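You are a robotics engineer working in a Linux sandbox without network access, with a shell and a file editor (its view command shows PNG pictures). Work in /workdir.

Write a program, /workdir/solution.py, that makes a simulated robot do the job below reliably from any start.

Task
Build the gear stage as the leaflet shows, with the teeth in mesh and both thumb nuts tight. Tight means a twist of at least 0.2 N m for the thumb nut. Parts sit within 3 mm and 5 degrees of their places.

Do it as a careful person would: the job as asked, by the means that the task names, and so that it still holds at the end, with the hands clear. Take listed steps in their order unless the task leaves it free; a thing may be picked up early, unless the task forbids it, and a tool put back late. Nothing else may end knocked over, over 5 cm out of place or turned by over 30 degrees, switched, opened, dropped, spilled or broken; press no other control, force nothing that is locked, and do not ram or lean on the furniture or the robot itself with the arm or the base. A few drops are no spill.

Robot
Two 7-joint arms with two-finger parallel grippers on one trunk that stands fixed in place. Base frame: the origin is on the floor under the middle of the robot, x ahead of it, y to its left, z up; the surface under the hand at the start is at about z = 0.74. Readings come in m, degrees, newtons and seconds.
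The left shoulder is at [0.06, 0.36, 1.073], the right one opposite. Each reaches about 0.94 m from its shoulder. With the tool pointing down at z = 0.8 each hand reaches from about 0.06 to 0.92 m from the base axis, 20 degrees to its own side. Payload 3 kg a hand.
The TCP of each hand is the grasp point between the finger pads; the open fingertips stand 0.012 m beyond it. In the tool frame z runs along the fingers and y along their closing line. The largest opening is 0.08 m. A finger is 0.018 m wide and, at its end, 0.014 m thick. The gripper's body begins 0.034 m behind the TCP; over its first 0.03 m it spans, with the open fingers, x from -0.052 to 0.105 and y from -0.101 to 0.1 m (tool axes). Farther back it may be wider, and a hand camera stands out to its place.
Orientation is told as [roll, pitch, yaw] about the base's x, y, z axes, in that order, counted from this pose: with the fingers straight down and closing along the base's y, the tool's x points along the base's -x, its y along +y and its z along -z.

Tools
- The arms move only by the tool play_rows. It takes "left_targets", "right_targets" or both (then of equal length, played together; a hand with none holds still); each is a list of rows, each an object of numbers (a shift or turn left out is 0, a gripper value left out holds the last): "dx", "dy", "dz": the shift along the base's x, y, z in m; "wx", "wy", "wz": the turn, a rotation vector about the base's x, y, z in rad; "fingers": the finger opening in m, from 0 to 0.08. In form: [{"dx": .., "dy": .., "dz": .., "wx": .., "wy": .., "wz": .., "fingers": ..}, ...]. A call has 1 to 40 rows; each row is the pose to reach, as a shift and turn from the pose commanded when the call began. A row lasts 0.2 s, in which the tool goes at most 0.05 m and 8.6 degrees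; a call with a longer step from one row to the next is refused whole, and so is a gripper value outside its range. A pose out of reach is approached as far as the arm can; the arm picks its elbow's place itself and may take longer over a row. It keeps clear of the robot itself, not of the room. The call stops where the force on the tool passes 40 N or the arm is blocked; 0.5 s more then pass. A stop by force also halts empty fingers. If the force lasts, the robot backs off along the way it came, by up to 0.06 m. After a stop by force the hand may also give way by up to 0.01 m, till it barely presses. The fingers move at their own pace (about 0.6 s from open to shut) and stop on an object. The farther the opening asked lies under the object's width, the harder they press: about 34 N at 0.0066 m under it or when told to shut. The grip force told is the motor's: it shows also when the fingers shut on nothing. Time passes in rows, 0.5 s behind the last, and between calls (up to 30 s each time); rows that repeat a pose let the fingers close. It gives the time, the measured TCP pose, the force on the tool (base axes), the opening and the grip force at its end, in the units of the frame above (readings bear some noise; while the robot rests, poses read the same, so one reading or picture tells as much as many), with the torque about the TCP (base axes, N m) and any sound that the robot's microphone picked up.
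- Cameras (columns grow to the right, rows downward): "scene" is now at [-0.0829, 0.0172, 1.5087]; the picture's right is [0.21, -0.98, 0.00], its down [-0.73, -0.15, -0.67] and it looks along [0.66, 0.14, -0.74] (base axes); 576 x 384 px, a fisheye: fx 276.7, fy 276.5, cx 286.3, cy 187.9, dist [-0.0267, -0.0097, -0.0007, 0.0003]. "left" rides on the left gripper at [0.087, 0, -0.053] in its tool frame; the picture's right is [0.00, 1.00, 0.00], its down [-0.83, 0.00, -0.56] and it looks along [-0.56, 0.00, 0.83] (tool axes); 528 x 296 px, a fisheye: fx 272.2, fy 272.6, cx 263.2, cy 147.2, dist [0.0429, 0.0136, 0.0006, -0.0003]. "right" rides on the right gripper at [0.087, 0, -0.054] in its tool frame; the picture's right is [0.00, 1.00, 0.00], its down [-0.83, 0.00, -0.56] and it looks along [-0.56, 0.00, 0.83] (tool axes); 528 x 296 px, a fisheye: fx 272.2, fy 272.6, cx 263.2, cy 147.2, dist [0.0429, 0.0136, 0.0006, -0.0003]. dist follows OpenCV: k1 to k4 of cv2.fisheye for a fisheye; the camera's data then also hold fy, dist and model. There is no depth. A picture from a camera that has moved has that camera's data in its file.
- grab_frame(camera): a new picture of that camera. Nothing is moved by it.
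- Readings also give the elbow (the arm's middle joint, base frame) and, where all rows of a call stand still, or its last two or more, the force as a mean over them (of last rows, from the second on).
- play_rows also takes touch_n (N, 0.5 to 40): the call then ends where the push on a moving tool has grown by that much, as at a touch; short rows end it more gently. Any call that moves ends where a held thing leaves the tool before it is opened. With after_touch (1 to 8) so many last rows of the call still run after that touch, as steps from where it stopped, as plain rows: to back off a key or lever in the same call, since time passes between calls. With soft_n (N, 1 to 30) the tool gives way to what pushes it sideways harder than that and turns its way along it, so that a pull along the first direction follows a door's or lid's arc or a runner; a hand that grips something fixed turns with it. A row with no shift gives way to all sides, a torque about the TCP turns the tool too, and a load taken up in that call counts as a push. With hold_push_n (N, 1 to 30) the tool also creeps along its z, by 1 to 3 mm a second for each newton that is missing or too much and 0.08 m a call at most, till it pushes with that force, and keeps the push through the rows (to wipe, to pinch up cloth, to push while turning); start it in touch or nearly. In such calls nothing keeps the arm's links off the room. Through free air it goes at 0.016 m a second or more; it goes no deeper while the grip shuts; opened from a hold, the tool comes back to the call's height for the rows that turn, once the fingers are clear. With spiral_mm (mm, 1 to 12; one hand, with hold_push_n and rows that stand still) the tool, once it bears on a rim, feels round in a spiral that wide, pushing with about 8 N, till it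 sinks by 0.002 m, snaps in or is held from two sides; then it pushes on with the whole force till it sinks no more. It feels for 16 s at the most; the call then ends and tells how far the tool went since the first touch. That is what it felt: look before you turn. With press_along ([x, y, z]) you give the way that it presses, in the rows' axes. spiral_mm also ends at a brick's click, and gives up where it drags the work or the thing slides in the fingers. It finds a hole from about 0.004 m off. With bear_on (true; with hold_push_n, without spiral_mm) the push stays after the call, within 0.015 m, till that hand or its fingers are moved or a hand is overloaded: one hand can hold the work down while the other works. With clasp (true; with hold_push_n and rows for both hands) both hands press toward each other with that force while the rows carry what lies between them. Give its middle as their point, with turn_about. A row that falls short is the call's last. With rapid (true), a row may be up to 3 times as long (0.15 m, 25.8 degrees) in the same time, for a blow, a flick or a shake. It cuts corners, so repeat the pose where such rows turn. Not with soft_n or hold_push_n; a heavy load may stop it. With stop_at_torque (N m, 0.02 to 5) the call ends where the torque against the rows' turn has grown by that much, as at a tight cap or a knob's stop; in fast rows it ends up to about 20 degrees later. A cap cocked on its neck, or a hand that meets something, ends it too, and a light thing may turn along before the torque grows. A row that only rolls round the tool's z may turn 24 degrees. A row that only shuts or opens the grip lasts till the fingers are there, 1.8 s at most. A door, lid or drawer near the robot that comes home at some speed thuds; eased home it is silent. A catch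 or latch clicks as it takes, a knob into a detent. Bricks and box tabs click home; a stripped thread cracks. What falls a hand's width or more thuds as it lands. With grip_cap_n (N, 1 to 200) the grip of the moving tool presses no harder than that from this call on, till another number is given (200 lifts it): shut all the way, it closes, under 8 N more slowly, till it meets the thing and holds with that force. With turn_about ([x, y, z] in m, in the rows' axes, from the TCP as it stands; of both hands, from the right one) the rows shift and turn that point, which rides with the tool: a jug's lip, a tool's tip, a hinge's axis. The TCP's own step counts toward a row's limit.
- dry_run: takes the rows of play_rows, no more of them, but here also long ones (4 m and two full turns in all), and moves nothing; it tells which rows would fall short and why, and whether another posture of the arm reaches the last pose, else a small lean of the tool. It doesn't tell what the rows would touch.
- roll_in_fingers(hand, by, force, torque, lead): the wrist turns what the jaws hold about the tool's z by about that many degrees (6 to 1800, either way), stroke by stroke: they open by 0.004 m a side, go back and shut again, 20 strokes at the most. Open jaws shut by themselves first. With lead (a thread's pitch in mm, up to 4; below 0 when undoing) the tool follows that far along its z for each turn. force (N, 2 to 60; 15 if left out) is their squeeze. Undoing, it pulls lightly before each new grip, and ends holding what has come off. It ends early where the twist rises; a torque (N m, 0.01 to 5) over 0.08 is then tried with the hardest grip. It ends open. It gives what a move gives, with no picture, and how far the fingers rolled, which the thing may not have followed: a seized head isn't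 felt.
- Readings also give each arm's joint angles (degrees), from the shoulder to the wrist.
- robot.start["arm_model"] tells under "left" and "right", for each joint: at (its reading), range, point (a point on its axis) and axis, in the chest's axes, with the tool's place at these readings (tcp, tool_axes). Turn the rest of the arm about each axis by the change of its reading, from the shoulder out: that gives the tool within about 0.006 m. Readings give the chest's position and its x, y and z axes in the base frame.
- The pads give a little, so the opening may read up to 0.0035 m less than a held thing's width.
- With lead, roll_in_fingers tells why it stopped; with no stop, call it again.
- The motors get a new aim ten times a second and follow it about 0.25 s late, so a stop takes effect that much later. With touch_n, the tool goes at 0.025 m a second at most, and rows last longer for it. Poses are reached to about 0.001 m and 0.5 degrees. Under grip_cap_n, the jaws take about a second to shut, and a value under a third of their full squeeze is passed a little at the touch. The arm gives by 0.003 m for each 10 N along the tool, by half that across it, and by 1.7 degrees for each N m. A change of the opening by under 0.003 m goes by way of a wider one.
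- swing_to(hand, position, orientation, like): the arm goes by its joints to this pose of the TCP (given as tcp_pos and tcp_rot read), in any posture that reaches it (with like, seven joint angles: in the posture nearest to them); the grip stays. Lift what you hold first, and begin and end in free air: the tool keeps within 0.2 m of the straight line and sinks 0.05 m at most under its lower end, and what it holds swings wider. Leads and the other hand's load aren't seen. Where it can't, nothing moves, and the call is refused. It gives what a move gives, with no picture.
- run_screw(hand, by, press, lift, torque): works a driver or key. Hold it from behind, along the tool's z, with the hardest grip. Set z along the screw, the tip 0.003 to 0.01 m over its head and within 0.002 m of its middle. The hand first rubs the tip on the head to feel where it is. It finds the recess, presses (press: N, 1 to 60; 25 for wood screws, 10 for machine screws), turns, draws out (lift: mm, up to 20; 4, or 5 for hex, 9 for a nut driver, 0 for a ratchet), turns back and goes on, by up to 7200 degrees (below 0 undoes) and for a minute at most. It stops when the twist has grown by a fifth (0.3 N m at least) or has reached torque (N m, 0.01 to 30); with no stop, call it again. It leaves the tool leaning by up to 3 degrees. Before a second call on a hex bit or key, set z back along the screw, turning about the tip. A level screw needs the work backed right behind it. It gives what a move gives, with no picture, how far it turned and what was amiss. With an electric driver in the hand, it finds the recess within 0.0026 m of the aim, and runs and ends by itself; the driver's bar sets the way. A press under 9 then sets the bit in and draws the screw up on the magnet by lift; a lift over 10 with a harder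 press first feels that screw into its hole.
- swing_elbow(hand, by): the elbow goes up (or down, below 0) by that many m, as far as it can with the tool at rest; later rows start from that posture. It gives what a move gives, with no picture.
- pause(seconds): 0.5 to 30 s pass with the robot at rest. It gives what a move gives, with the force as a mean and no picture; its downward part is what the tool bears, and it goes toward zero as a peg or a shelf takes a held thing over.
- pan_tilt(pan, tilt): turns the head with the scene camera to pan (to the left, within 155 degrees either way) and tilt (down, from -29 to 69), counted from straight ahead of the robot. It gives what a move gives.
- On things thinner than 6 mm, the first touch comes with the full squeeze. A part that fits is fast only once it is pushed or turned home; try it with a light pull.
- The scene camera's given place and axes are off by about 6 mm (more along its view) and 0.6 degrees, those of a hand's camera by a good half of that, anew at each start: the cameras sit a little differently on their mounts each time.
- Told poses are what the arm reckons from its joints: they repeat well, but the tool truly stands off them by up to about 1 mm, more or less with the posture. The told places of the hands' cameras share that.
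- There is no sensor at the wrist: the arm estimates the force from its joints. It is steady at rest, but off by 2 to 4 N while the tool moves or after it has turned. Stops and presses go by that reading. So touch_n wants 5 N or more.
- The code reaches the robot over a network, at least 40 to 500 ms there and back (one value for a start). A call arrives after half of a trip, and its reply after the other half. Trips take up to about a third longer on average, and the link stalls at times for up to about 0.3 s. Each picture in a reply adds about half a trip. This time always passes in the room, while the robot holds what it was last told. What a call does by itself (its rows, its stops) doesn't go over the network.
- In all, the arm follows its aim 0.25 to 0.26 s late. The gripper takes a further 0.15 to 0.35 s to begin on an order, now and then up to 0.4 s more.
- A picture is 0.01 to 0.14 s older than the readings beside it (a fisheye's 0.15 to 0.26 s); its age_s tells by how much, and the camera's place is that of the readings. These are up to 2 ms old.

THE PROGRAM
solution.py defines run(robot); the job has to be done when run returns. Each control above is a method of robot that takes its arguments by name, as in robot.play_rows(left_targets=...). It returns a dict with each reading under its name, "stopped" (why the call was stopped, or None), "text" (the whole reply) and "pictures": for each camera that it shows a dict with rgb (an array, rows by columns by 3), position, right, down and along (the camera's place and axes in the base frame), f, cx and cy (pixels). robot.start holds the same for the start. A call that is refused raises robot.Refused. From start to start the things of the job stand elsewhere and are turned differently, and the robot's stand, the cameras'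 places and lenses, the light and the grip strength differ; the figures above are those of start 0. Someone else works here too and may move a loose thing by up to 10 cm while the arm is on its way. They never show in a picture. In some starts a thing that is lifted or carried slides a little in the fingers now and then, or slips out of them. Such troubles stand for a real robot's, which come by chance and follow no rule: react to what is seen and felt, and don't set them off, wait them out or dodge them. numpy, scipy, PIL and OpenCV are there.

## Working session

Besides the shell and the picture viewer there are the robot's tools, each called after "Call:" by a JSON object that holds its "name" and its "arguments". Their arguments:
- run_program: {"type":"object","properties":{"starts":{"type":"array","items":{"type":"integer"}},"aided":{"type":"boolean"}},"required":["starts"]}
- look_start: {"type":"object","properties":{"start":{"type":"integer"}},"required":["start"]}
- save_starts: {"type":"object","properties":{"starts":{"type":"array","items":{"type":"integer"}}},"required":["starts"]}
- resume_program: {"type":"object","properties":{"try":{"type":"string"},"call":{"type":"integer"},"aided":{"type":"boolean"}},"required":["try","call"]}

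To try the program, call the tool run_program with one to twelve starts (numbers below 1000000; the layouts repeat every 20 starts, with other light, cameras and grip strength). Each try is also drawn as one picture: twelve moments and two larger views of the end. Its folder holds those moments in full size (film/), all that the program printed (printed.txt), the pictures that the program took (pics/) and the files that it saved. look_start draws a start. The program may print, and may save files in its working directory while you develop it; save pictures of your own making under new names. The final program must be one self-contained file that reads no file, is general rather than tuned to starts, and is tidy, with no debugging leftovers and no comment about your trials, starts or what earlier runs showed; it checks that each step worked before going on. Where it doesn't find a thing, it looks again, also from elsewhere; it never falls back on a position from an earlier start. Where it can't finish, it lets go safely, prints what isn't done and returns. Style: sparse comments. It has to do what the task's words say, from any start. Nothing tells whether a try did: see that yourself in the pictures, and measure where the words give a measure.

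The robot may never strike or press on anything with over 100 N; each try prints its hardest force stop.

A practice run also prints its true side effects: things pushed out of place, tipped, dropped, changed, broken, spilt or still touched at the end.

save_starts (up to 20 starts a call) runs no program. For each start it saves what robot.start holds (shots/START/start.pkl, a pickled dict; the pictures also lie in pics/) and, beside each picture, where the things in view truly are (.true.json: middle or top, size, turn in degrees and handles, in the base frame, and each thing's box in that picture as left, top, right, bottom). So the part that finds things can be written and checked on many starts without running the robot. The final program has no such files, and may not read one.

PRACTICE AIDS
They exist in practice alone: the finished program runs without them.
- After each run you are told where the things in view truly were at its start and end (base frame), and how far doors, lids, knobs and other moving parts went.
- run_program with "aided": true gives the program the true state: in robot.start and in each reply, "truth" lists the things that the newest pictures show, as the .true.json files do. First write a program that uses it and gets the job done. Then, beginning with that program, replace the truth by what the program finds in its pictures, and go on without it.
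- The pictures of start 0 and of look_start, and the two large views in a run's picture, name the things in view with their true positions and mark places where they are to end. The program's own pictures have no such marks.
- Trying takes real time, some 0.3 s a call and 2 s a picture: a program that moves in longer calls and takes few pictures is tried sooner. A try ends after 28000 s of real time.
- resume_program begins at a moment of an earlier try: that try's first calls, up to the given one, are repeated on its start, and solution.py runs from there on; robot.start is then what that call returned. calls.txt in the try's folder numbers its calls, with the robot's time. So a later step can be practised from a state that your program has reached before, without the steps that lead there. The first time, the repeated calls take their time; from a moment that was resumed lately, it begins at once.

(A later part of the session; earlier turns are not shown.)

```bash
cd /workdir; ls; ls runs | tail -15; wc -l src/*.py
```

```text
barlog.sh
both.sh
brief.sh
build.sh
calall.py
collect.py
d_back.py
d_bar.py
d_flip.py
d_nonuts.py
d_offset.py
d_pins.py
d_scramble.py
d_slide.py
d_tight.py
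dev.py
devhook.py
droppins.py
drops.py
evalbar.py
evalclose.py
evalfalse.py
evalflip.py
evalfollow.py
evalheld.py
evalpins.py
evalpins2.py
evalplan.py
evalrefit.py
evalseat.py
evalseated.py
evalshove.py
evalsurvey.py
lib0.py
mkparts.py
mont.py
nut1.py
pecks.py
pics
platefit.py
probe.py
probe2.py
runs
sheet.py
shots
showclose.py
showpins.py
solution.py
src
start0
tmp
twists.sh
vis0.py
036_start119
036_start120
036_start121
036_start122
036_start123
037_start124
037_start125
037_start130
037_start132
038_start126
038_start131
038_start134
038_start136
038_start138
038_start139
  126 src/a_geom.py
   99 src/b_room.py
  199 src/c_view.py
   98 src/d_kit.py
  263 src/e_parts.py
  140 src/f_hand.py
  354 src/g_plan.py
  597 src/h_job.py
 1876 total
```

```bash
cd /workdir; cat brief.sh; ./brief.sh 038_start134 220 | tail -90
```

```text
#!/bin/bash
# brief.sh run [from-pattern]: the log without plain moves
grep -v "^   #[0-9]* pic" runs/$1/log.txt | grep -v "^TURN_NUT" | awk '/^   #/{ if ($0 ~ /left the tool|stopped|reach|spiral|touch:|felt/) print; next } {print}' | sed 's/np.float64//g; s/ cpu [0-9.]*//; s/  */ /g' | cut -c1-${2:-190}
ATTEMPT output gear t 736.2
SCAN output gear 
 output gear 0.45 [ 0.3949 -0.2726 0.7595] lean 0 err [-1.1 1.4 0.5] tilt 0
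FIT_STANDING output gear 1 0.45 [ 0.6123 -0.3635 0.0659] err [-0.5 1. 0.6] tilt 0
CHOOSE_GRASP right output gear 0.0833 True [0. 0. 0.013] 0.037 [ 0.3949 -0.2726 0.7725] [ -0. 0. 135.]
FIT_HELD output gear 0.2779 [0.0972 0. 0.7386] tip 0.1 err [-0.9 -0.3 -0.5] tilt 0
KIT 0.5174 0.4258 [-0.5207 0.7183 0. ] 0.1027
 #391 t764 r {'touch_n': 8} [0.4046, -0.072, 0.8116] [-0.2, -0.1, 120.0] 0.0222 [-1.6, -1.1, 0.0] q3 -103.9 ez 1.184 stopped in row 15 (right hand): the force on the tool changed by as much as was asked; the commanded po
FIT_STANDING output gear 1 0.4709 [ 0.416 -0.5088 -0.4319] err [-1.5 0.6 0.1] tilt 0
DONE output gear
ATTEMPT long spacer t 767.3
SCAN long spacer 
 long spacer 0.64 [0.5866 0.0818 0.76 ] lean 0 err [-1.4 0.8 -0. ] tilt 0
FIT_STANDING long spacer 1 0.6147 [-0.2093 0.1368 -1.4506] err [-1.6 1. -1.5] tilt 0
CHOOSE_GRASP right long spacer 0.1129 True [0. 0. 0.0065] 0.032 [0.5866 0.0818 0.7665] [-0. -0. 90.]
FIT_HELD long spacer 0.3393 [-0.203 0. 1.7494] tip 0.3 err [-0.6 1.1 -1.6] tilt 0
KIT 0.5465 0.5454 [ 0.0337 -0.2175 0. ] -0.0388
 #415 t811 r {'touch_n': 8} [0.4049, 0.0126, 0.8044] [0.2, 0.1, 104.5] 0.017 [1.3, 2.2, 1.2] q3 29.6 ez 1.325 stopped in row 16 (right hand): the force on the tool changed by as much as was asked; the commanded pose now 
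FIT_STANDING long spacer 1 0.2041 [-0.3458 0.5146 -3.2239] err [-1.2 0.6 -3.2] tilt 0
DONE long spacer
ATTEMPT short spacer t 814.3
SCAN short spacer 
 short spacer 0.39 [ 0.6121 -0.2134 0.7493] lean 90 err [0.1 0.6 1.3] tilt 90
FIT_STANDING short spacer 1 0.416 [ 0.6415 -0.3023 -3.8049] err [ 0.7 0.3 -2.5] tilt 90
CHOOSE_GRASP right short spacer 0.7306 False [0.006 0. 0.006] 0.032 [ 0.615 -0.2121 0.7571] [ 0. -22.5 23.5161]
 #431 t844 r {'touch_n': 6} [0.3976, 0.2108, 0.7658] [0.2, -22.1, 29.9] 0.016 [0.1, -1.0, -0.2] q3 -16.3 ez 1.242 stopped in row 7 (right hand): the force on the tool changed by as much as was asked; the commanded pose n
AGAIN short spacer
ATTEMPT short spacer t 848.2
SCAN short spacer 
 short spacer 0.39 [0.3941 0.2089 0.7583] lean 90 err [-0.9 -0.1 1.3] tilt 90
FIT_STANDING short spacer 1 0.3133 [-0.0344 0.5598 -2.1025] err [-1. 0.4 -0.8] tilt 90
CHOOSE_GRASP right short spacer 1.2973 False [0. 0. 0.01] 0.032 [0.3874 0.2046 0.7644] [ -0. 52.5 212.5426]
 #448 t880 r {'touch_n': 6} [0.3778, 0.2056, 0.7658] [0.4, -26.0, 119.7] 0.016 [-0.2, 1.4, -1.3] q3 31.6 ez 1.2291 stopped in row 7 (right hand): the force on the tool changed by as much as was asked; the commanded pose 
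AGAIN short spacer
ATTEMPT short spacer t 883.0
SCAN short spacer 
 short spacer 0.58 [0.3754 0.2077 0.7545] lean 0 err [-1.6 -0.3 0.5] tilt 180
FIT_STANDING short spacer 1 0.5793 [ 0.2657 0.0816 -1.6466] err [-1.3 -0.3 -1.1] tilt 180
CHOOSE_GRASP right short spacer 0.0859 True [0. 0. 0.008] 0.032 [0.3754 0.2077 0.7625] [ 0. -0. 30.]
FIT_HELD short spacer 0.2707 [-0.0811 0. -0.7782] tip 0.0 err [-1.5 -0.3 -0.9] tilt 180
KIT 0.5447 0.5407 [-0.024 0.1418 0. ] -0.0297
 #463 t909 r {'touch_n': 8} [0.4039, -0.0295, 0.8107] [0.1, -0.1, 29.9] 0.0162 [-1.6, -0.7, 2.0] q3 -4.5 ez 1.3481 stopped in row 12 (right hand): the force on the tool changed by as much as was asked; the commanded pose
FIT_STANDING short spacer 1 0.2865 [-0.4416 -0.2231 1.8598] err [-1.3 -0.1 2.4] tilt 180
DONE short spacer
ATTEMPT bar t 911.8
SCAN bar 
 bar 0.64 [ 0.5342 -0.0299 0.765 ] lean 0 err [-0.8 0.1 -0. ] tilt 0
FIT_STANDING bar 1 0.6141 [ 0.3476 -0.2158 0.0494] err [-0.5 -0.1 0. ] tilt 0
CHOOSE_GRASP right bar 0.0645 True [0. 0. 0.006] 0.042 [ 0.5342 -0.0299 0.771 ] [ 0. -0. 90.0066]
CHOOSE_GRASP right bar 0.0645 True [0. 0. 0.006] 0.042 [ 0.5342 -0.0299 0.771 ] [ 0. -0. 90.0066]
FIT_HELD bar 0.5229 [0.0617 0. 0.6226] tip 0.3 err [-0.9 0. 0.1] tilt 0
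 #481 t943 r {'touch_n': 8} [0.404, -0.0294, 0.8201] [0.2, 0.1, 89.9] 0.0278 [-0.2, 1.3, 0.6] q3 4.7 ez 1.3519 stopped in row 12 (right hand): the force on the tool changed by as much as was asked; the commanded pose now
FIT_STANDING bar 1 0.5026 [-0.061 -0.5893 0.0018] err [-0.9 -0.5 0. ] tilt 0
DONE bar
ATTEMPT nut t 946.0
SCAN nut 
 nut 0.45 [ 0.4446 -0.1677 0.757 ] lean 0 err [-0.4 0.3 -0. ] tilt 0
FIT_STANDING nut 1 0.4559 [ 0.423 0.0162 -0.8152] err [ 0. 0.3 -0.8] tilt 0
CHOOSE_GRASP right nut 0.328 True [0. 0. 0.0075] 0.0396 [ 0.4446 -0.1677 0.7645] [ 0. -0. 90.]
FIT_HELD nut 0.3379 [-0.0782 0. 0.9731] tip 0.2 err [-1.2 1.4 -1.4] tilt 0
 #498 t972 r {'touch_n': 8} [0.4043, -0.117, 0.8409] [0.1, 0.1, 89.9] 0.0246 [-0.3, -0.2, 0.5] q3 1.1 ez 1.377 stopped in row 7 (right hand): the force on the tool changed by as much as was asked; the commanded pose now 
LOCATE 1.0961 [ 0.4038 -0.0304 0.74 ] -0.1568
FIND_PLATE [ 0.4044 -0.0299 0.74 ] 0.0105
DONE nut
ATTEMPT nut t 996.1
SCAN nut 
 nut 0.35 [ 0.3009 -0.0605 0.7529] lean 90 err [-0.1 0.5 -0.1] tilt 90
FIT_STANDING nut 1 0.312 [-0.0385 -0.4256 0.0018] err [-0.2 0.1 -0.1] tilt 90
CHOOSE_GRASP right nut 1.1825 False [-0.0042 0. 0.0072] 0.0396 [ 0.2936 -0.0602 0.7571] [ -0. -30. -2.2275]
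 #525 t1020 r [0.3533, -0.1629, 0.8195] [0.1, 5.9, -1.5] 0.0245 [1.1, -1.2, 1.0] q3 27.4 ez 1.3179 right hand out of reach, approached as far as the arm can: row 5 (row 5: joint 5, 6 at its end (1 is at the shoulder); sh
TROUBLE nut the way was not free (out of reach)
 #526 t1021 r [0.3521, -0.164, 0.8266] [0.5, 5.4, -1.5] 0.0245 [1.5, -0.9, -0.9] q3 28.3 ez 1.3238 right hand out of reach, approached as far as the arm can: row 1 (row 1: joint 5, 6 at its end (1 is at the shoulder); sh
 #527 t1022 r [0.3551, -0.1685, 0.831] [0.6, 5.4, -1.5] 0.0245 [-0.4, -1.1, 0.1] q3 28.7 ez 1.3259 right hand out of reach, approached as far as the arm can: row 1 (row 1: joint 5, 6 at its end (1 is at the shoulder); sh
 #528 t1023 r [0.3547, -0.1697, 0.8367] [1.0, 4.8, -1.5] 0.0245 [-0.7, -1.7, -1.2] q3 29.5 ez 1.331 right hand out of reach, approached as far as the arm can: row 1 (row 1: joint 5, 6 at its end (1 is at the shoulder); s
 #529 t1024 r [0.3569, -0.1742, 0.8394] [0.9, 4.3, -1.5] 0.0245 [1.0, -1.6, -1.3] q3 29.6 ez 1.3329 right hand out of reach, approached as far as the arm can: row 1 (row 1: joint 5, 6 at its end (1 is at the shoulder); s
 #530 t1025 r [0.3566, -0.1752, 0.8459] [1.4, 3.8, -1.5] 0.0245 [0.9, -1.1, -2.0] q3 31.0 ez 1.3379 right hand out of reach, approached as far as the arm can: row 1 (row 1: joint 5, 6 at its end (1 is at the shoulder); s
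 #531 t1026 r [0.3607, -0.1817, 0.8488] [1.8, 3.2, -1.4] 0.0245 [-1.8, -1.9, -0.3] q3 32.0 ez 1.3411 right hand out of reach, approached as far as the arm can: row 1 (row 1: joint 5, 6 at its end (1 is at the shoulder); 
 #532 t1027 r [0.3604, -0.1818, 0.8513] [1.8, 3.3, -1.4] 0.0245 [0.7, -3.2, -2.5] q3 32.7 ez 1.3419 right hand out of reach, approached as far as the arm can: row 1 (row 1: joint 5, 6 at its end (1 is at the shoulder); s
 #533 t1028 r [0.3706, -0.1955, 0.8609] [2.4, 1.9, -1.4] 0.0245 [0.7, -0.3, -0.9] q3 34.9 ez 1.348 right hand out of reach, approached as far as the arm can: row 2 (row 2: joint 5, 6 at its end (1 is at the shoulder); sh
 #534 t1029 r [0.3707, -0.1954, 0.8633] [2.4, 1.4, -1.4] 0.0245 [-0.6, 0.4, -1.9] q3 35.2 ez 1.3502 right hand out of reach, approached as far as the arm can: row 1 (row 1: joint 5, 6 at its end (1 is at the shoulder); s
 #535 t1031 r [0.386, -0.2145, 0.8698] [2.7, 0.3, -1.3] 0.0245 [0.0, -0.1, -0.3] q3 36.1 ez 1.3518 right hand out of reach, approached as far as the arm can: row 2 (row 2: joint 5, 6 at its end (1 is at the shoulder); sh
 #536 t1032 r [0.3859, -0.2159, 0.8683] [2.7, 0.3, -2.1] 0.0245 [0.3, -0.4, -0.3] q3 35.8 ez 1.3518 right hand out of reach, approached as far as the arm can: row 1 (row 1: joint 5, 6 at its end (1 is at the shoulder); s
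 #538 t1036 r [0.3859, -0.2158, 0.8703] [3.2, 0.2, -2.1] 0.0245 [1.4, 0.8, -1.0] q3 37.7 ez 1.3529 right hand out of reach, approached as far as the arm can: row 1 (row 1: joint 5, 6 at its end (1 is at the shoulder); sh
 #539 t1037 r [0.3858, -0.2179, 0.8703] [3.2, 0.2, 0.4] 0.0245 [-0.3, -0.9, -1.4] q3 38.5 ez 1.3521 right hand out of reach, approached as far as the arm can: row 1 (row 1: joint 5, 6 at its end (1 is at the shoulder); s
 #540 t1038 r [0.3867, -0.2178, 0.8701] [3.2, 0.2, 1.4] 0.0245 [-0.1, -3.3, 0.0] q3 38.8 ez 1.352 right hand out of reach, approached as far as the arm can: row 1 (row 1: joint 5, 6 at its end (1 is at the shoulder); sho
 #541 t1040 r [0.3878, -0.218, 0.8701] [3.2, 0.2, 0.9] 0.0245 [0.7, -0.8, -0.1] q3 38.6 ez 1.3509 right hand out of reach, approached as far as the arm can: row 1 (row 1: joint 5, 6 at its end (1 is at the shoulder); sho
 #542 t1041 r [0.3898, -0.2189, 0.8707] [3.6, -0.4, 3.4] 0.0245 [1.3, -1.4, -1.8] q3 39.7 ez 1.352 right hand out of reach, approached as far as the arm can: row 1 (row 1: joint 5, 6 at its end (1 is at the shoulder); sh
FAILED the nut would not go in its place
 #543 t1042 r [0.3897, -0.2197, 0.8687] [3.7, 0.1, 2.9] 0.0245 [-0.3, -0.9, -1.0] q3 39.5 ez 1.35 right hand out of reach, approached as far as the arm can: row 1 (row 1: joint 5, 6 at its end (1 is at the shoulder); sho
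 #545 t1045 r [0.3855, -0.2552, 0.8793] [3.6, -0.4, 2.9] 0.0355 [0.3, -1.1, -0.5] q3 45.1 ez 1.36 right hand out of reach, approached as far as the arm can: row 2 (row 2: joint 5, 6 at its end (1 is at the shoulder); sho
```

```bash
cd /workdir; cat src/f_hand.py; cat src/h_job.py
```

```text
PARKING, PARKED_JOINTS = (0.35, 0.75, 1.06), [-15, -12, -37, 131, -9, 59, -47]


class Trouble(Exception):
    """A step did not go as it should."""


class Stuck(Exception):
    """The job cannot go on."""


class Hand:
    """One arm, with the pose last commanded: a position and (roll, pitch, yaw), the yaw not wrapped."""

    def __init__(self, robot, side):
        self.robot, self.side, self.reply, self.eye = robot, side, robot.start, None
        self.sign = 1 if side == "left" else -1
        model = robot.start["arm_model"][side]
        self.shoulder = np.array(model["point"][0]) + robot.start["chest position"]
        self.wrist_range = model["range"][6]
        self.failed = []
        self.resync()

    def read(self, name):
        return self.reply[f"{self.side}_{name}"]

    @property
    def tool(self):
        return Frame(self.read("tcp_pos"), tool_axes(self.read("tcp_rot")))

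    def azimuth(self, pos):
        return np.degrees(np.arctan2(pos[..., 1] - self.shoulder[1], pos[..., 0] - self.shoulder[0]))

    def easy_yaw(self, pos):
        """The yaw at which the wrist is in the middle of its range."""
        return self.azimuth(pos) + self.sign * np.mean(self.wrist_range)

    def resync(self):
        self.pos, self.angles = np.array(self.read("tcp_pos")), np.array(self.read("tcp_rot"))
        by_wrist = self.azimuth(self.pos) + self.sign * self.read("joint angles")[6]
        self.angles[2] += 360 * round((by_wrist - self.angles[2]) / 360)

    def strain(self, tools):
        """A cost that grows near the arm's shortest and longest reach and near the other shoulder, and is infinite beyond."""
        wrist = tools.pos - 0.21 * tools.axis
        own, other = (np.linalg.norm(wrist[..., :2] - self.shoulder[:2] * (1, side), axis=-1) for side in (1, -1))
        height = wrist[..., 2] - self.shoulder[2]
        near, far = np.hypot(own - 0.088, height.clip(0)), np.hypot(own - 0.088, height)
        cost = np.interp(near, (0.205, 0.26, 0.45), (1.0, 0.05, 0.0)) + np.interp(far, (0.45, 0.66, 0.71), (0.0, 0.15, 1.0))
        return np.where((near > 0.205) & (far < 0.71) & (other > 0.18), cost + np.interp(other, (0.18, 0.22), (0.6, 0.0)), np.inf)

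    def stances(self, tools):
        """The angles for each tool frame, and what it costs to take it."""
        angles = Rotation.from_matrix(tools.axes @ TOOL_DOWN).as_euler("xyz", degrees=True)
        middle = self.easy_yaw(tools.pos)
        twist = (angles[:, 2] - middle + 180) % 360 - 180
        angles[:, 2] = middle + twist
        spare = np.ptp(self.wrist_range) / 2 - np.abs(twist) - 0.3 * lean_of(-tools.axis)
        cost = self.strain(tools) + np.abs(angles[:, 2] - self.angles[2]) / 1000 + np.clip(40 - spare, 0, None) / 200
        for pos, bad in self.failed:
            cost += 0.7 * np.exp(-np.linalg.norm(tools.pos - pos, axis=1) / 0.05 - np.linalg.norm(angles - bad, axis=1) / 40)
        return angles, np.where(spare > 15, cost, np.inf)

    def play(self, poses, fingers=None, **options):
        """Plays poses as rows; tells whether they all ran."""
        for first in range(0, len(poses), 22):
            batch, start, rows = poses[first:first + 22], tool_axes(self.angles), []
            for pos, angles in batch:
                spin = Rotation.from_matrix(tool_axes(angles) @ start.T).as_rotvec()
                rows.append(dict(zip(("dx", "dy", "dz", "wx", "wy", "wz"), map(float, (*(pos - self.pos), *spin)))))
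                if fingers is not None:
                    rows[-1]["fingers"] = float(np.clip(fingers, 0, 0.08))
            self.reply = self.robot.play_rows(**{f"{self.side}_targets": rows}, **options)
            stopped = self.reply["stopped"] or ("out of reach" in self.reply["text"] and "out of reach")
            if stopped and "row's line" in stopped and "touch_n" in options:
                way = unit(batch[-1][0] - self.pos)
                self.pos = self.pos + way * ((self.tool.pos - self.pos) @ way)
            elif stopped:
                self.resync()
            else:
                self.pos, self.angles = batch[-1]
            if stopped:
                return False
        return True

    def go(self, pos=None, angles=None, fingers=None, step=0.04, degrees=8, via=(), **options):
        poses, here = [], (self.pos, self.angles)
        for there in (*via, (pos, angles)):
            there = [np.array(old if new is None else new, float) for old, new in zip(here, there)]
            poses += between(here, there, step, degrees)
            here = there
        return self.play(poses, fingers, **options)

    def astray(self, limit):
        tool = self.tool
        return max(np.linalg.norm(tool.pos - self.pos), np.abs(tool.axes - tool_axes(self.angles)).max() / 12) > limit

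    def settle(self):
        """Lets the arm come to rest in free air, and makes up for a commanded pose that gave way at an earlier stop."""
        goal = self.pos, self.angles
        if self.astray(0.0007) and not self.play([goal]):
            return False
        if self.astray(0.0015):
            self.resync()
            return self.go(*goal)
        return True

    def rise(self, height):
        return self.go(self.pos + height * UP, step=0.02)

    def feel(self, z, force=8):
        """Goes slowly down to that height; tells whether it touched something on the way."""
        return not self.go(np.append(self.pos[:2], z), step=0.003, touch_n=force)

    def grip(self, opening, **options):
        self.play([(self.pos, self.angles)], opening, **options)

    def grips(self, width):
        return -0.0045 < self.read("opening") - width < 0.002

    @property
    def swivel(self):
        """The turn of the upper arm, which drifts as the hand moves about."""
        return self.read("joint angles")[2]

    def unwind(self, pos):
        self.reply = self.robot.swing_to(hand=self.side, position=list(pos), orientation=[0, 0, 0], like=PARKED_JOINTS)
        self.resync()

    def look(self):
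        picture = self.robot.grab_frame(camera=self.side)["pictures"][self.side]
        self.eye = self.eye or Eye(picture)
        return View(picture, self.eye, self.read("tcp_pos"), self.read("opening"))


def between(a, b, step, degrees):
    count = int(max(1, np.ceil(np.linalg.norm(b[0] - a[0]) / step), np.ceil(np.abs(b[1] - a[1]).sum() / degrees)))
    return [(a[0] + (b[0] - a[0]) * f, a[1] + (b[1] - a[1]) * f) for f in np.arange(1, count + 1) / count]


def seat_of(kind, xy, foot):
    return Frame((*xy, foot + HALVES[kind]))


# The leaflet's steps: a kind of part, the places along the plate that take one, and the height of its foot there.
STEPS = [(kind, [seat_of(kind, (0, y), foot) for y in places]) for kind, places, foot in (
    ("pin", AXLES.values(), PLATE_TOP),
    ("pinion", [AXLES["motor"]], BUSH_TOP), ("short spacer", [AXLES["output"]], BUSH_TOP),
    ("double gear", [AXLES["middle"]], BUSH_TOP), ("output gear", [AXLES["output"]], BUSH_TOP + 0.011),
    ("long spacer", [AXLES["motor"]], BUSH_TOP + 0.010), ("short spacer", [AXLES["middle"]], BUSH_TOP + 0.021),
    ("bar", [0.0], SHOULDER), ("nut", STUDS, SHOULDER + 0.008))]
HOLDER_SEATS = [seat_of("pin", xy, BOARD_TOP) for xy in HOLDERS]
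THREAD, THREAD_PITCH, STROKE, NUT_GRIP, TIGHT = 0.0075, 0.00125, 175, 28, 0.2
SEEN = 0.22
# Sideways shifts with which a part that does not go in feels for its way.
PECKS = np.vstack([(0, 0), circle(0.001, sides=6)[[0, 3, 1, 4, 2, 5]], circle(0.0022, sides=12)])


def family(kind):
    return ("long spacer", "short spacer") if "spacer" in kind else (kind,)


def fit_to_insert(hold, lean):
    """Whether a part can go to its place as it is held, or must first be set down; one that leant may be held askew."""
    if hold.kind == "pin":
        return lean_of(-hold.frame.axis) < 70 and hold.frame.pos @ hold.frame.axis < -0.005
    return hold.plain and lean < {"nut": 1, "short spacer": 1, "long spacer": 1, "bar": 16}.get(hold.kind, 90)


def least_score(kind):
    """What a part in a socket must score to count as seen; an empty socket is more like some parts than others."""
    return 0.25 if kind in ("pin", "bar", "nut") else 0.12


class Crew:
    """Both arms: one works while the other waits at its side."""

    def __init__(self, robot):
        self.robot, self.hands = robot, [Hand(robot, side) for side in ("left", "right")]
        self.hand, self.out, self.plates, self.bench, self.hold = None, list(self.hands), {}, None, None

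    def use(self, hand):
        self.park(but=hand if abs(hand.swivel) < 95 else None)
        self.hand, self.out, self.bench.plate = hand, [hand], self.plates[hand]

    def park(self, but=None):
        for self.hand in [hand for hand in self.out if hand is not but]:
            hand, pos = self.hand, np.multiply(PARKING, (1, self.hand.sign, 1))
            try:
                self.travel(pos, (0, 0, 0))
            except Trouble:
                if np.linalg.norm(hand.pos - pos) > 0.25:
                    raise
            if abs(hand.swivel - PARKED_JOINTS[2]) > 25 or np.linalg.norm(hand.pos - pos) > 0.01:
                hand.unwind(pos)
            self.out.remove(hand)

    def handiest(self, point, goal=None):
        """The hand for a thing at the point that is to go to the goal."""
        def cost(hand):
            leans = turn(np.outer((0, 0.45, -0.45), unit(np.cross(UP, point - hand.shoulder)))) @ TOOL_DOWN
            here = min(*hand.strain(Frame([point] * 3, leans)) + (0, 1, 1), 3 + np.linalg.norm(point - hand.shoulder))
            there = 0 if goal is None else min(hand.strain(Frame(goal, TOOL_DOWN)), 2)
            failures = sum(np.linalg.norm((pos - point)[:2]) < 0.1 for pos, _ in hand.failed)
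            return here + there + 0.4 * failures + 0.1 * (hand is not self.hand)

        return min(self.hands, key=cost)

    def holding(self):
        return self.hold is not None and self.hand.grips(self.hold.width)

    def check_hold(self):
        if self.hold and not self.holding():
            raise Trouble(f"the {self.hold.kind} is not in the fingers")

    def check(self, done, what):
        self.check_hold()
        if not done:
            raise Trouble(f"{what} ({self.hand.reply['stopped'] or 'out of reach'})")

    def skin(self):
        """Points on the hand and on what it holds."""
        if self.hold is None:
            return OPEN_HAND
        kind, frame, width, _ = self.hold
        return np.vstack([COARSE_BODY, finger_skin(width, width)[::3], frame.out(RIMS[kind])])

    def travel(self, pos, angles, fingers=None):
        hand, goal = self.hand, (np.array(pos, float), np.array(angles, float))
        corners = route(hand, self.bench, goal, self.skin())
        if self.hold:
            done = hand.go(*corners[0], step=0.02) and (len(corners) == 1 or hand.go(*goal, via=corners[1:-1], step=0.03))
        else:
            done = hand.go(*goal, via=corners[:-1], fingers=fingers)
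        if not done and (self.holding() or not self.hold):
            hand.failed.append(goal)
        self.check(done and hand.settle(), "the way was not free")

    def lift(self):
        """Up above the studs; where the arm cannot rise straight, also toward the middle of its reach."""
        hand = self.hand
        for aside in (0, 0.05):
            height = TABLE_Z + STUD_TOP + 0.02 - hand.tool.out(self.skin())[:, 2].min()
            inward = unit((hand.shoulder + (0.45, 0, 0) - hand.pos) * (1, 1, 0))
            done = height < 0.002 or hand.go(hand.pos + height * UP + aside * inward, step=0.02)
            if done or hand.reply["stopped"]:
                return self.check(done, "the lift was stopped")
        raise Trouble("the arm cannot rise")

    def let_go(self):
        self.hand.grip(self.hand.read("opening") + 0.011)
        self.hold = None

    def look_at(self, point, looks, taken=(), **options):
        for _ in range(3):
            pose = viewpoint(self.hand, self.bench, point, looks, taken, **options)
            try:
                self.travel(*pose, fingers=0.08)
                return self.hand.look()
            except Trouble as trouble:
                print(trouble)
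                self.lift()
        raise Trouble(f"no look at {np.round(point, 2)}")

    def look_at_all(self, wishes):
        """The views that can be had of (point, looks, heading)."""
        views = []
        for point, looks, heading in wishes:
            try:
                views.append(self.look_at(point, looks, heading=heading))
            except Trouble as trouble:
                print(trouble)
        return views

    def shift_plate(self, plate):
        """Each arm sees the plate a little differently; all follow its move."""
        change = plate.times(self.bench.plate.inverse())
        self.plates = {hand: change.times(old) for hand, old in self.plates.items()}
        self.bench.plate = plate


class Finder(Crew):
    """Finds the kit, the leaflet and the parts."""

    def __init__(self, robot):
        super().__init__(robot)
        self.hints, self.refuted = [], []

    def find_kit(self):
        views = []
        for x, pitch in ((0.42, 5), (0.52, -5), (0.36, 15)):
            for hand in self.hands:
                hand.go((x, 0.25 * hand.sign, 1.1), (0, pitch, 0), fingers=0.08, via=[(np.append(hand.pos[:2], 1.08), None)])
            views += [hand.look() for hand in self.hands]
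            kit_score, kit = locate(KIT_OUTLINE, KIT_PROBES, views, (0.52, 0), (0.2, 0.3))
            leaflet_score, leaflet = locate(LEAFLET_OUTLINE, leaflet_probes(), views, kit.out((0.31, 0, 0)), (0.12, 0.3))
            if kit_score > 0.65 and leaflet_score > 0.4:
                self.bench, self.plates = Bench(kit, leaflet), dict.fromkeys(self.hands, kit)
                return
        raise Stuck("the kit and its leaflet were not found")

    def overview(self, heading):
        """Views of this hand's half of the table."""
        sign = self.hand.sign
        places = np.multiply([(-0.04, 0.3), (0.2, 0.3), (0.2, 0.09), (-0.04, 0.09)], (1, sign))
        points = self.bench.board.out(raised(places, BOARD_TOP))
        return self.look_at_all([(point, FAR_LOOKS, heading * sign) for point in points])

    def calibrate(self, views):
        middle = self.bench.plate.out((0, 0, PLATE_TOP))
        for looks in (NEAR_LOOKS[:3], NEAR_LOOKS[3:]):
            views = views + self.look_at_all([(middle, looks, self.hand.sign * yaw) for yaw in (30, -45, -120, -195)])
            score, self.plates[self.hand] = calibrate(views, self.bench.plate)
            if score > 0.35:
                return
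        raise Stuck("the gear plate is not clearly seen")

    def take_stock(self):
        self.find_kit()
        views = []
        for hand in self.hands[::-1]:
            self.use(hand)
            own = self.overview(0)
            self.calibrate(own)
            views += [view.without([]) for view in own]
        bench = self.bench
        bench.board = bench.plate = self.plates[self.hand]
< truncated lines 330-415 >
...ts()
        self.note(self.scan(kind, views, spots[np.linalg.norm(spots - point[:2], axis=1) < 0.14], 2), 0)

    def survey(self, kind, heading):
        views = []
        for hand in sorted(self.hands, key=lambda hand: hand is not self.hand):
            self.use(hand)
            views += self.overview(heading)
        self.note(self.scan(kind, views, self.table_spots(), 3), 0)

    def inspect(self, hint):
        """The part that close looks from two sides show at the hint, or None."""
        views, point, reach = [], hint.frame.pos, (0.1, 0.005) if hint.kind == "bar" else (0.018, 0.003)
        for _ in range(4):
            views.append(self.look_at(point, NEAR_LOOKS, views, but=hint))
            if len(views) > 1:
                self.forget(hint)
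                part = next(iter(self.scan(hint.kind, views[-2:], grid(point, *reach), 1, close=True)), None)
                if part is None or part.score < 0.1:
                    return None
                if np.linalg.norm((part.frame.pos - point)[:2]) > 0.04:
                    point = part.frame.pos
                elif part.score > SEEN + 0.05 and (part.kind == "pin" or fit_standing(part.kind, views[-1:], part.frame)[0] > 0.1):
                    self.note([part], 1)
                    return part
        return None

    def nearest_seat(self, seats, part):
        return min(seats, key=lambda seat: np.linalg.norm(self.bench.plate.out(seat.pos) - part.frame.pos))

    def find(self, kind, seats):
        """A part of that kind, seen from close by the hand that is best placed to take it to one of the seats."""
        checked = []
        for heading in (None, 0, -60, 50):
            if heading is not None:
                self.survey(kind, heading)
            while hints := [part for part in self.hints if part.kind in family(kind) and part not in checked]:
                hint = min(hints, key=lambda part: (part.kind != kind, part not in self.bench.loose))
                expected = hint in self.bench.loose and (heading is None or hint.score > 0.3)
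                self.use(self.handiest(hint.frame.pos, self.bench.plate.out(self.nearest_seat(seats, hint).pos)))
                part = self.inspect(hint)
                if part is None:
                    self.refuted.append(hint)
                    if expected:
                        self.look_around(kind, hint.frame.pos)
                elif part.kind == kind:
                    return part
                checked.append(part)
        raise Stuck(f"no {kind} was found")


class Builder(Finder):
    """Picks the parts up and puts them in their places."""

    def __init__(self, robot):
        super().__init__(robot)
        self.undone, self.picked = [kind for kind, seats in STEPS for _ in seats], None

    def give_up_on(self, part):
        self.hand.failed.append((part.frame.pos, self.hand.angles))
        raise Trouble(f"the {self.hand.side} hand cannot get at it where it lies")

    def reach_down(self, pose, opening):
        hand, (pos, angles) = self.hand, pose
        self.travel(pos + 0.07 * UP, angles, fingers=opening)
        self.check(hand.go(pos + 0.03 * UP, step=0.02), "the way down was not free")
        if hand.feel(pos[2]):
            hand.rise(0.0007)
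            if hand.pos[2] > pos[2] + 0.003:
                hand.failed.append(pose)
                raise Trouble("the fingers met something on their way down")

    def reach_for(self, part):
        """Brings the open fingers round a part; returns the hold that they will have."""
        grasp = choose_grasp(self.hand, self.bench, part) or self.give_up_on(part)
        self.reach_down(grasp.pose, grasp.opening)
        self.forget(part)
        return grasp.hold

    def shove(self, bar):
        """Pushes the bar with the shut fingers to where the hand has room to grip it."""
        hand = self.hand
        pose, push = plan_shove(hand, self.bench, bar) or self.give_up_on(bar)
        self.reach_down(pose, 0.0)
        start, gap = hand.pos, 0.003 * unit(push)
        if not hand.go(start + gap + push, step=0.005, touch_n=12):
            hand.failed.append(pose)
        hand.go(hand.pos - gap)
        there = bar.frame.nudged([*(hand.pos - start), 0, 0, 0])
        swept = np.linspace(bar.frame.out(RIMS["bar"]), there.out(RIMS["bar"]), 20).reshape(-1, 3)
        for part in [part for part in self.bench.loose if clearance(swept, solids_of(part.kind, part.frame)) < 0]:
            self.forget(part)
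        self.note([bar._replace(frame=there)], 1)
        self.lift()

    def pick(self, part):
        hand = self.hand
        self.hold, self.picked = self.reach_for(part), part
        hand.grip(0.0)
        self.check_hold()
        step, _ = way_out(self.bench, self.hold, hand.tool)
        self.check(not step.any() or hand.go(hand.pos + step, step=0.005), "it is caught")

    def reckon(self, view):
        """Updates the hold by a view of the fingers."""
        score, frame = fit_held(self.hold.kind, view, self.hold.frame)
        if score > 0.1:
            self.hold = self.hold._replace(frame=frame)

    def follow_plate(self, view):
        held = solids_of(self.hold.kind, view.tool.times(self.hold.frame))
        views, plate = [view.without(self.bench.parts() + held)], self.bench.plate
        score, fit = fit_level(PLATE_OUTLINE, views, plate, 0.003)
        if score > 0.4 and score > borne_out(PLATE_OUTLINE, views, plate[None], 0)[0] + 0.2:
            self.shift_plate(fit)

    def insert(self, seat, mouth):
        """Lowers the held part till it stands at the seat; at the height of the mouth its hole or its foot must find its way."""
        hand, kind, first = self.hand, self.hold.kind, self.hold
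        pose = plan_seating(hand, self.bench, first, self.bench.plate.times(seat))
        if pose is None:
            raise Trouble("it cannot be put in as it is held")
        depth = mouth - (seat.pos[2] - HALVES[kind])
        self.travel(pose[0] + (depth + 0.022) * UP, pose[1])
        view = hand.look()
        self.reckon(view)
        if kind not in ("bar", "nut"):
            self.follow_plate(view)
        goal = self.bench.plate.times(seat)
        axes = tool_axes(pose[1]) @ first.frame.axes @ self.hold.frame.axes.T
        angles = hand.stances(Frame([pose[0]], [axes]))[0][0]
        pos, lowest = goal.pos - axes @ self.hold.frame.pos, (goal.pos - axes @ first.frame.pos)[2]
        self.check(hand.go(pos + (depth + 0.008) * UP, angles, step=0.01), "the way down was not free")
        shifts, force = list(PECKS), 8
        for _ in range(len(PECKS) + 8):
            hand.feel(min(lowest, pos[2]) - 0.003, force)
            self.check_hold()
            if hand.tool.out(self.hold.frame.pos)[2] > goal.pos[2] + 0.002:
                self.reckon(hand.look())
            short = hand.tool.out(self.hold.frame.pos)[2] - goal.pos[2]
            if short < 0.002:
                return
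            if "gear" in kind and short < 0.013:
                # Tooth stands on tooth: turn a little, and ease away from the other gear, since the pins have play.
                clear, apart = hand.pos + 0.0025 * UP, pos - 0.0015 * goal.axes[:, 1]
                hand.go(clear + (apart - clear) * (0.3, 0.3, 0), hand.angles + (0, 0, 2.2), via=[(clear, None)])
                force = 8
            elif shifts:
                clear = hand.pos + max(depth + 0.002 - short, 0.002) * UP
                hand.go(np.append(pos[:2] + shifts.pop(0), clear[2]), via=[(clear, None)], step=0.01)
                force = 13
            else:
                break
        raise Trouble(f"it stops {short * 1000:.0f} mm above its place")

    def lay_down(self):
        """Sets the held part down where it can be gripped anew from above."""
        hand, hold, bench = self.hand, self.hold, self.bench
        if hold.kind == "pin" and hold.plain:
            for frame in map(bench.board.times, HOLDER_SEATS):
                if clearance(frame.pos[None], bench.parts()) > 0.01 and plan_seating(hand, bench, hold, frame):
                    self.insert(bench.plate.inverse().times(frame), HOLDER_TOP)
                    return self.leave(frame.pos)
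        on_side, on_foot = (laying(hold, side)[1] for side in (True, False))
        pose = plan_laying(hand, bench, hold, on_side < (30 if hold.kind == "pin" else on_foot - 20), self.hands)
        if pose is None:
            raise Stuck(f"there is no room to set the {hold.kind} down")
        self.travel(pose[0] + 0.06 * UP, pose[1])
        self.check(hand.go(pose[0] + 0.016 * UP, step=0.02), "the way down was not free")
        hand.feel(pose[0][2] - 0.003, force=6)
        return self.leave(hand.tool.out(hold.frame.pos))

    def leave(self, pos):
        part = Part(self.hold.kind, Frame(pos), 1.0)
        self.let_go()
        self.note([part], 1)
        return part

    def turn_nut(self, degrees, pos, pace):
        """Grips the nut, turns it clockwise and lets go; returns the twist that the letting go relieved."""
        hand, width = self.hand, GRIPS["nut"][1]
        hand.grip(0.0, grip_cap_n=NUT_GRIP)
        gripped = hand.grips(width)
        turned = gripped and hand.go(pos, hand.angles - (0, 0, degrees), degrees=pace)
        wound = hand.read("ft_torque")[2]
        hand.grip(width + 0.011)
        if not gripped:
            raise Trouble("it is not between the fingers")
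        return (wound - hand.read("ft_torque")[2]) * turned

    def screw(self, seat, height):
        """Runs the nut between the open fingers down from that height, till they slip on it, and measures its twist."""
        hand, sink, twist = self.hand, THREAD_PITCH * STROKE / 360, 0.0
        low = np.append(hand.pos[:2], TABLE_Z + seat.pos[2] + GRIPS["nut"][0])
        start = (0, 0, hand.easy_yaw(low) + STROKE / 2)
        for _ in range(4):
            self.check(hand.go(low + height * UP, start), "the turn was stopped")
            for level in np.arange(height, -0.001, -sink):
                self.check(hand.go(angles=start, degrees=22), "the turn was stopped")
                self.turn_nut(STROKE, low + max(level - sink, 0) * UP, 22)
            # The fingers bear the most twist on a flat of the knurl, so short turns try every phase.
            for _ in range(14):
                twist = max(twist, self.turn_nut(2.3, low, 1.2))
                if twist > TIGHT + 0.02:
                    return
            height = 0.001
        if twist < TIGHT / 2:
            raise Trouble("it does not get tight")
        if twist < TIGHT:
            print(f"Not sure that a nut is tight: the fingers slip on it at {twist:.2f} N m.")

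    def seated(self, part):
        """Whether a look, or more from other sides, shows the part where it was left."""
        views = [self.hand.look()]
        while True:
            score, frame = fit_standing(part.kind, views, part.frame)
            off = frame.pos - part.frame.pos
            if score > least_score(part.kind) and np.hypot(*off[:2]) < 0.0025 and -0.004 < off[2] < 0.0025:
                return True
            if len(views) == 3:
                return False
            views.append(self.look_at(part.frame.pos, NEAR_LOOKS, views, but=part))

    def attempt(self, kind, seats):
        """Fetches a part and brings it nearer to its place; returns the seat if it is now there."""
        part = self.find(kind, seats)
        seat, height = self.nearest_seat(seats, part), THREAD * (kind == "nut")
        off, lean = self.bench.plate.into(part.frame.pos) - seat.pos, lean_of(part.frame.axis)
        if lean > 1 or np.hypot(*off[:2]) > 0.006 or off[2] > height + 0.002:
            if kind == "bar" and not choose_grasp(self.hand, self.bench, part):
                return self.shove(part)
            self.pick(part)
            if not fit_to_insert(self.hold, lean):
                self.lay_down()
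                return self.lift()
            mouth = BUSH_TOP if kind == "pin" else STUD_TOP if kind in ("bar", "nut") else PIN_TOP
            self.insert(seat.nudged([0, 0, height, 0, 0, 0]), mouth)
            part = self.leave(self.bench.plate.out(seat.pos))
        elif kind == "nut":
            self.reach_for(part)
            part, height = Part(kind, self.bench.plate.times(seat), 1.0), max(off[2], 0)
            self.note([part], 1)
        if kind == "nut":
            self.screw(seat, height)
        self.lift()
        if kind == "nut":
            # The twist can shift the plate.
            self.find_plate()
            self.forget(part)
            part = part._replace(frame=self.bench.plate.times(seat))
            self.note([part], 1)
        if not self.seated(part):
            raise Trouble("it is not seen in its place")
        self.forget(part)
        return seat

    def recover(self):
        """Leaves the hand empty and clear, and looks for what may have moved."""
        lost, place = None if self.holding() else self.hold, self.hand.pos
        if lost:
            self.let_go()
        self.lift()
        if self.hold:
            self.lay_down()
            self.lift()
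        if lost and np.linalg.norm((place - self.picked.frame.pos)[:2]) < 0.03:
            return self.note([self.picked], 1)
        if lost:
            self.look_around(lost.kind, place)
        self.find_plate()

    def install(self, kind, seats):
        upset = False
        for _ in range(12):
            try:
                if upset:
                    self.recover()
                upset, seat = False, self.attempt(kind, seats)
                if seat:
                    return seat
            except (Trouble, self.robot.Refused) as trouble:
                print(f"{kind}: {trouble}")
                upset = True
        raise Stuck(f"the {kind} would not go in its place")

    def build(self):
        self.take_stock()
        for kind, seats in STEPS:
            free = list(seats)
            while free:
                seat = self.install(kind, free)
                free.remove(seat)
                self.bench.built.append((kind, seat))
                self.undone.remove(kind)
            for part in [part for part in self.hints if not set(family(part.kind)) & set(self.undone)]:
                self.forget(part)

    def finish(self):
        """Sets down what is still held and takes the hands clear."""
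        def set_down():
            if self.holding():
                self.lift()
                self.lay_down()

        def open_fingers():
            if self.hold:
                self.let_go()

        for step in (set_down, open_fingers, self.lift, self.park) if self.bench and self.hand else ():
            try:
                step()
            except Exception as problem:
                print(problem)


def run(robot):
    builder = Builder(robot)
    try:
        builder.build()
        print("The gear stage is built.")
    except Exception as problem:
        print(f"Stopped: {problem}. Not in place: {', '.join(builder.undone)}.")
    builder.finish()
```

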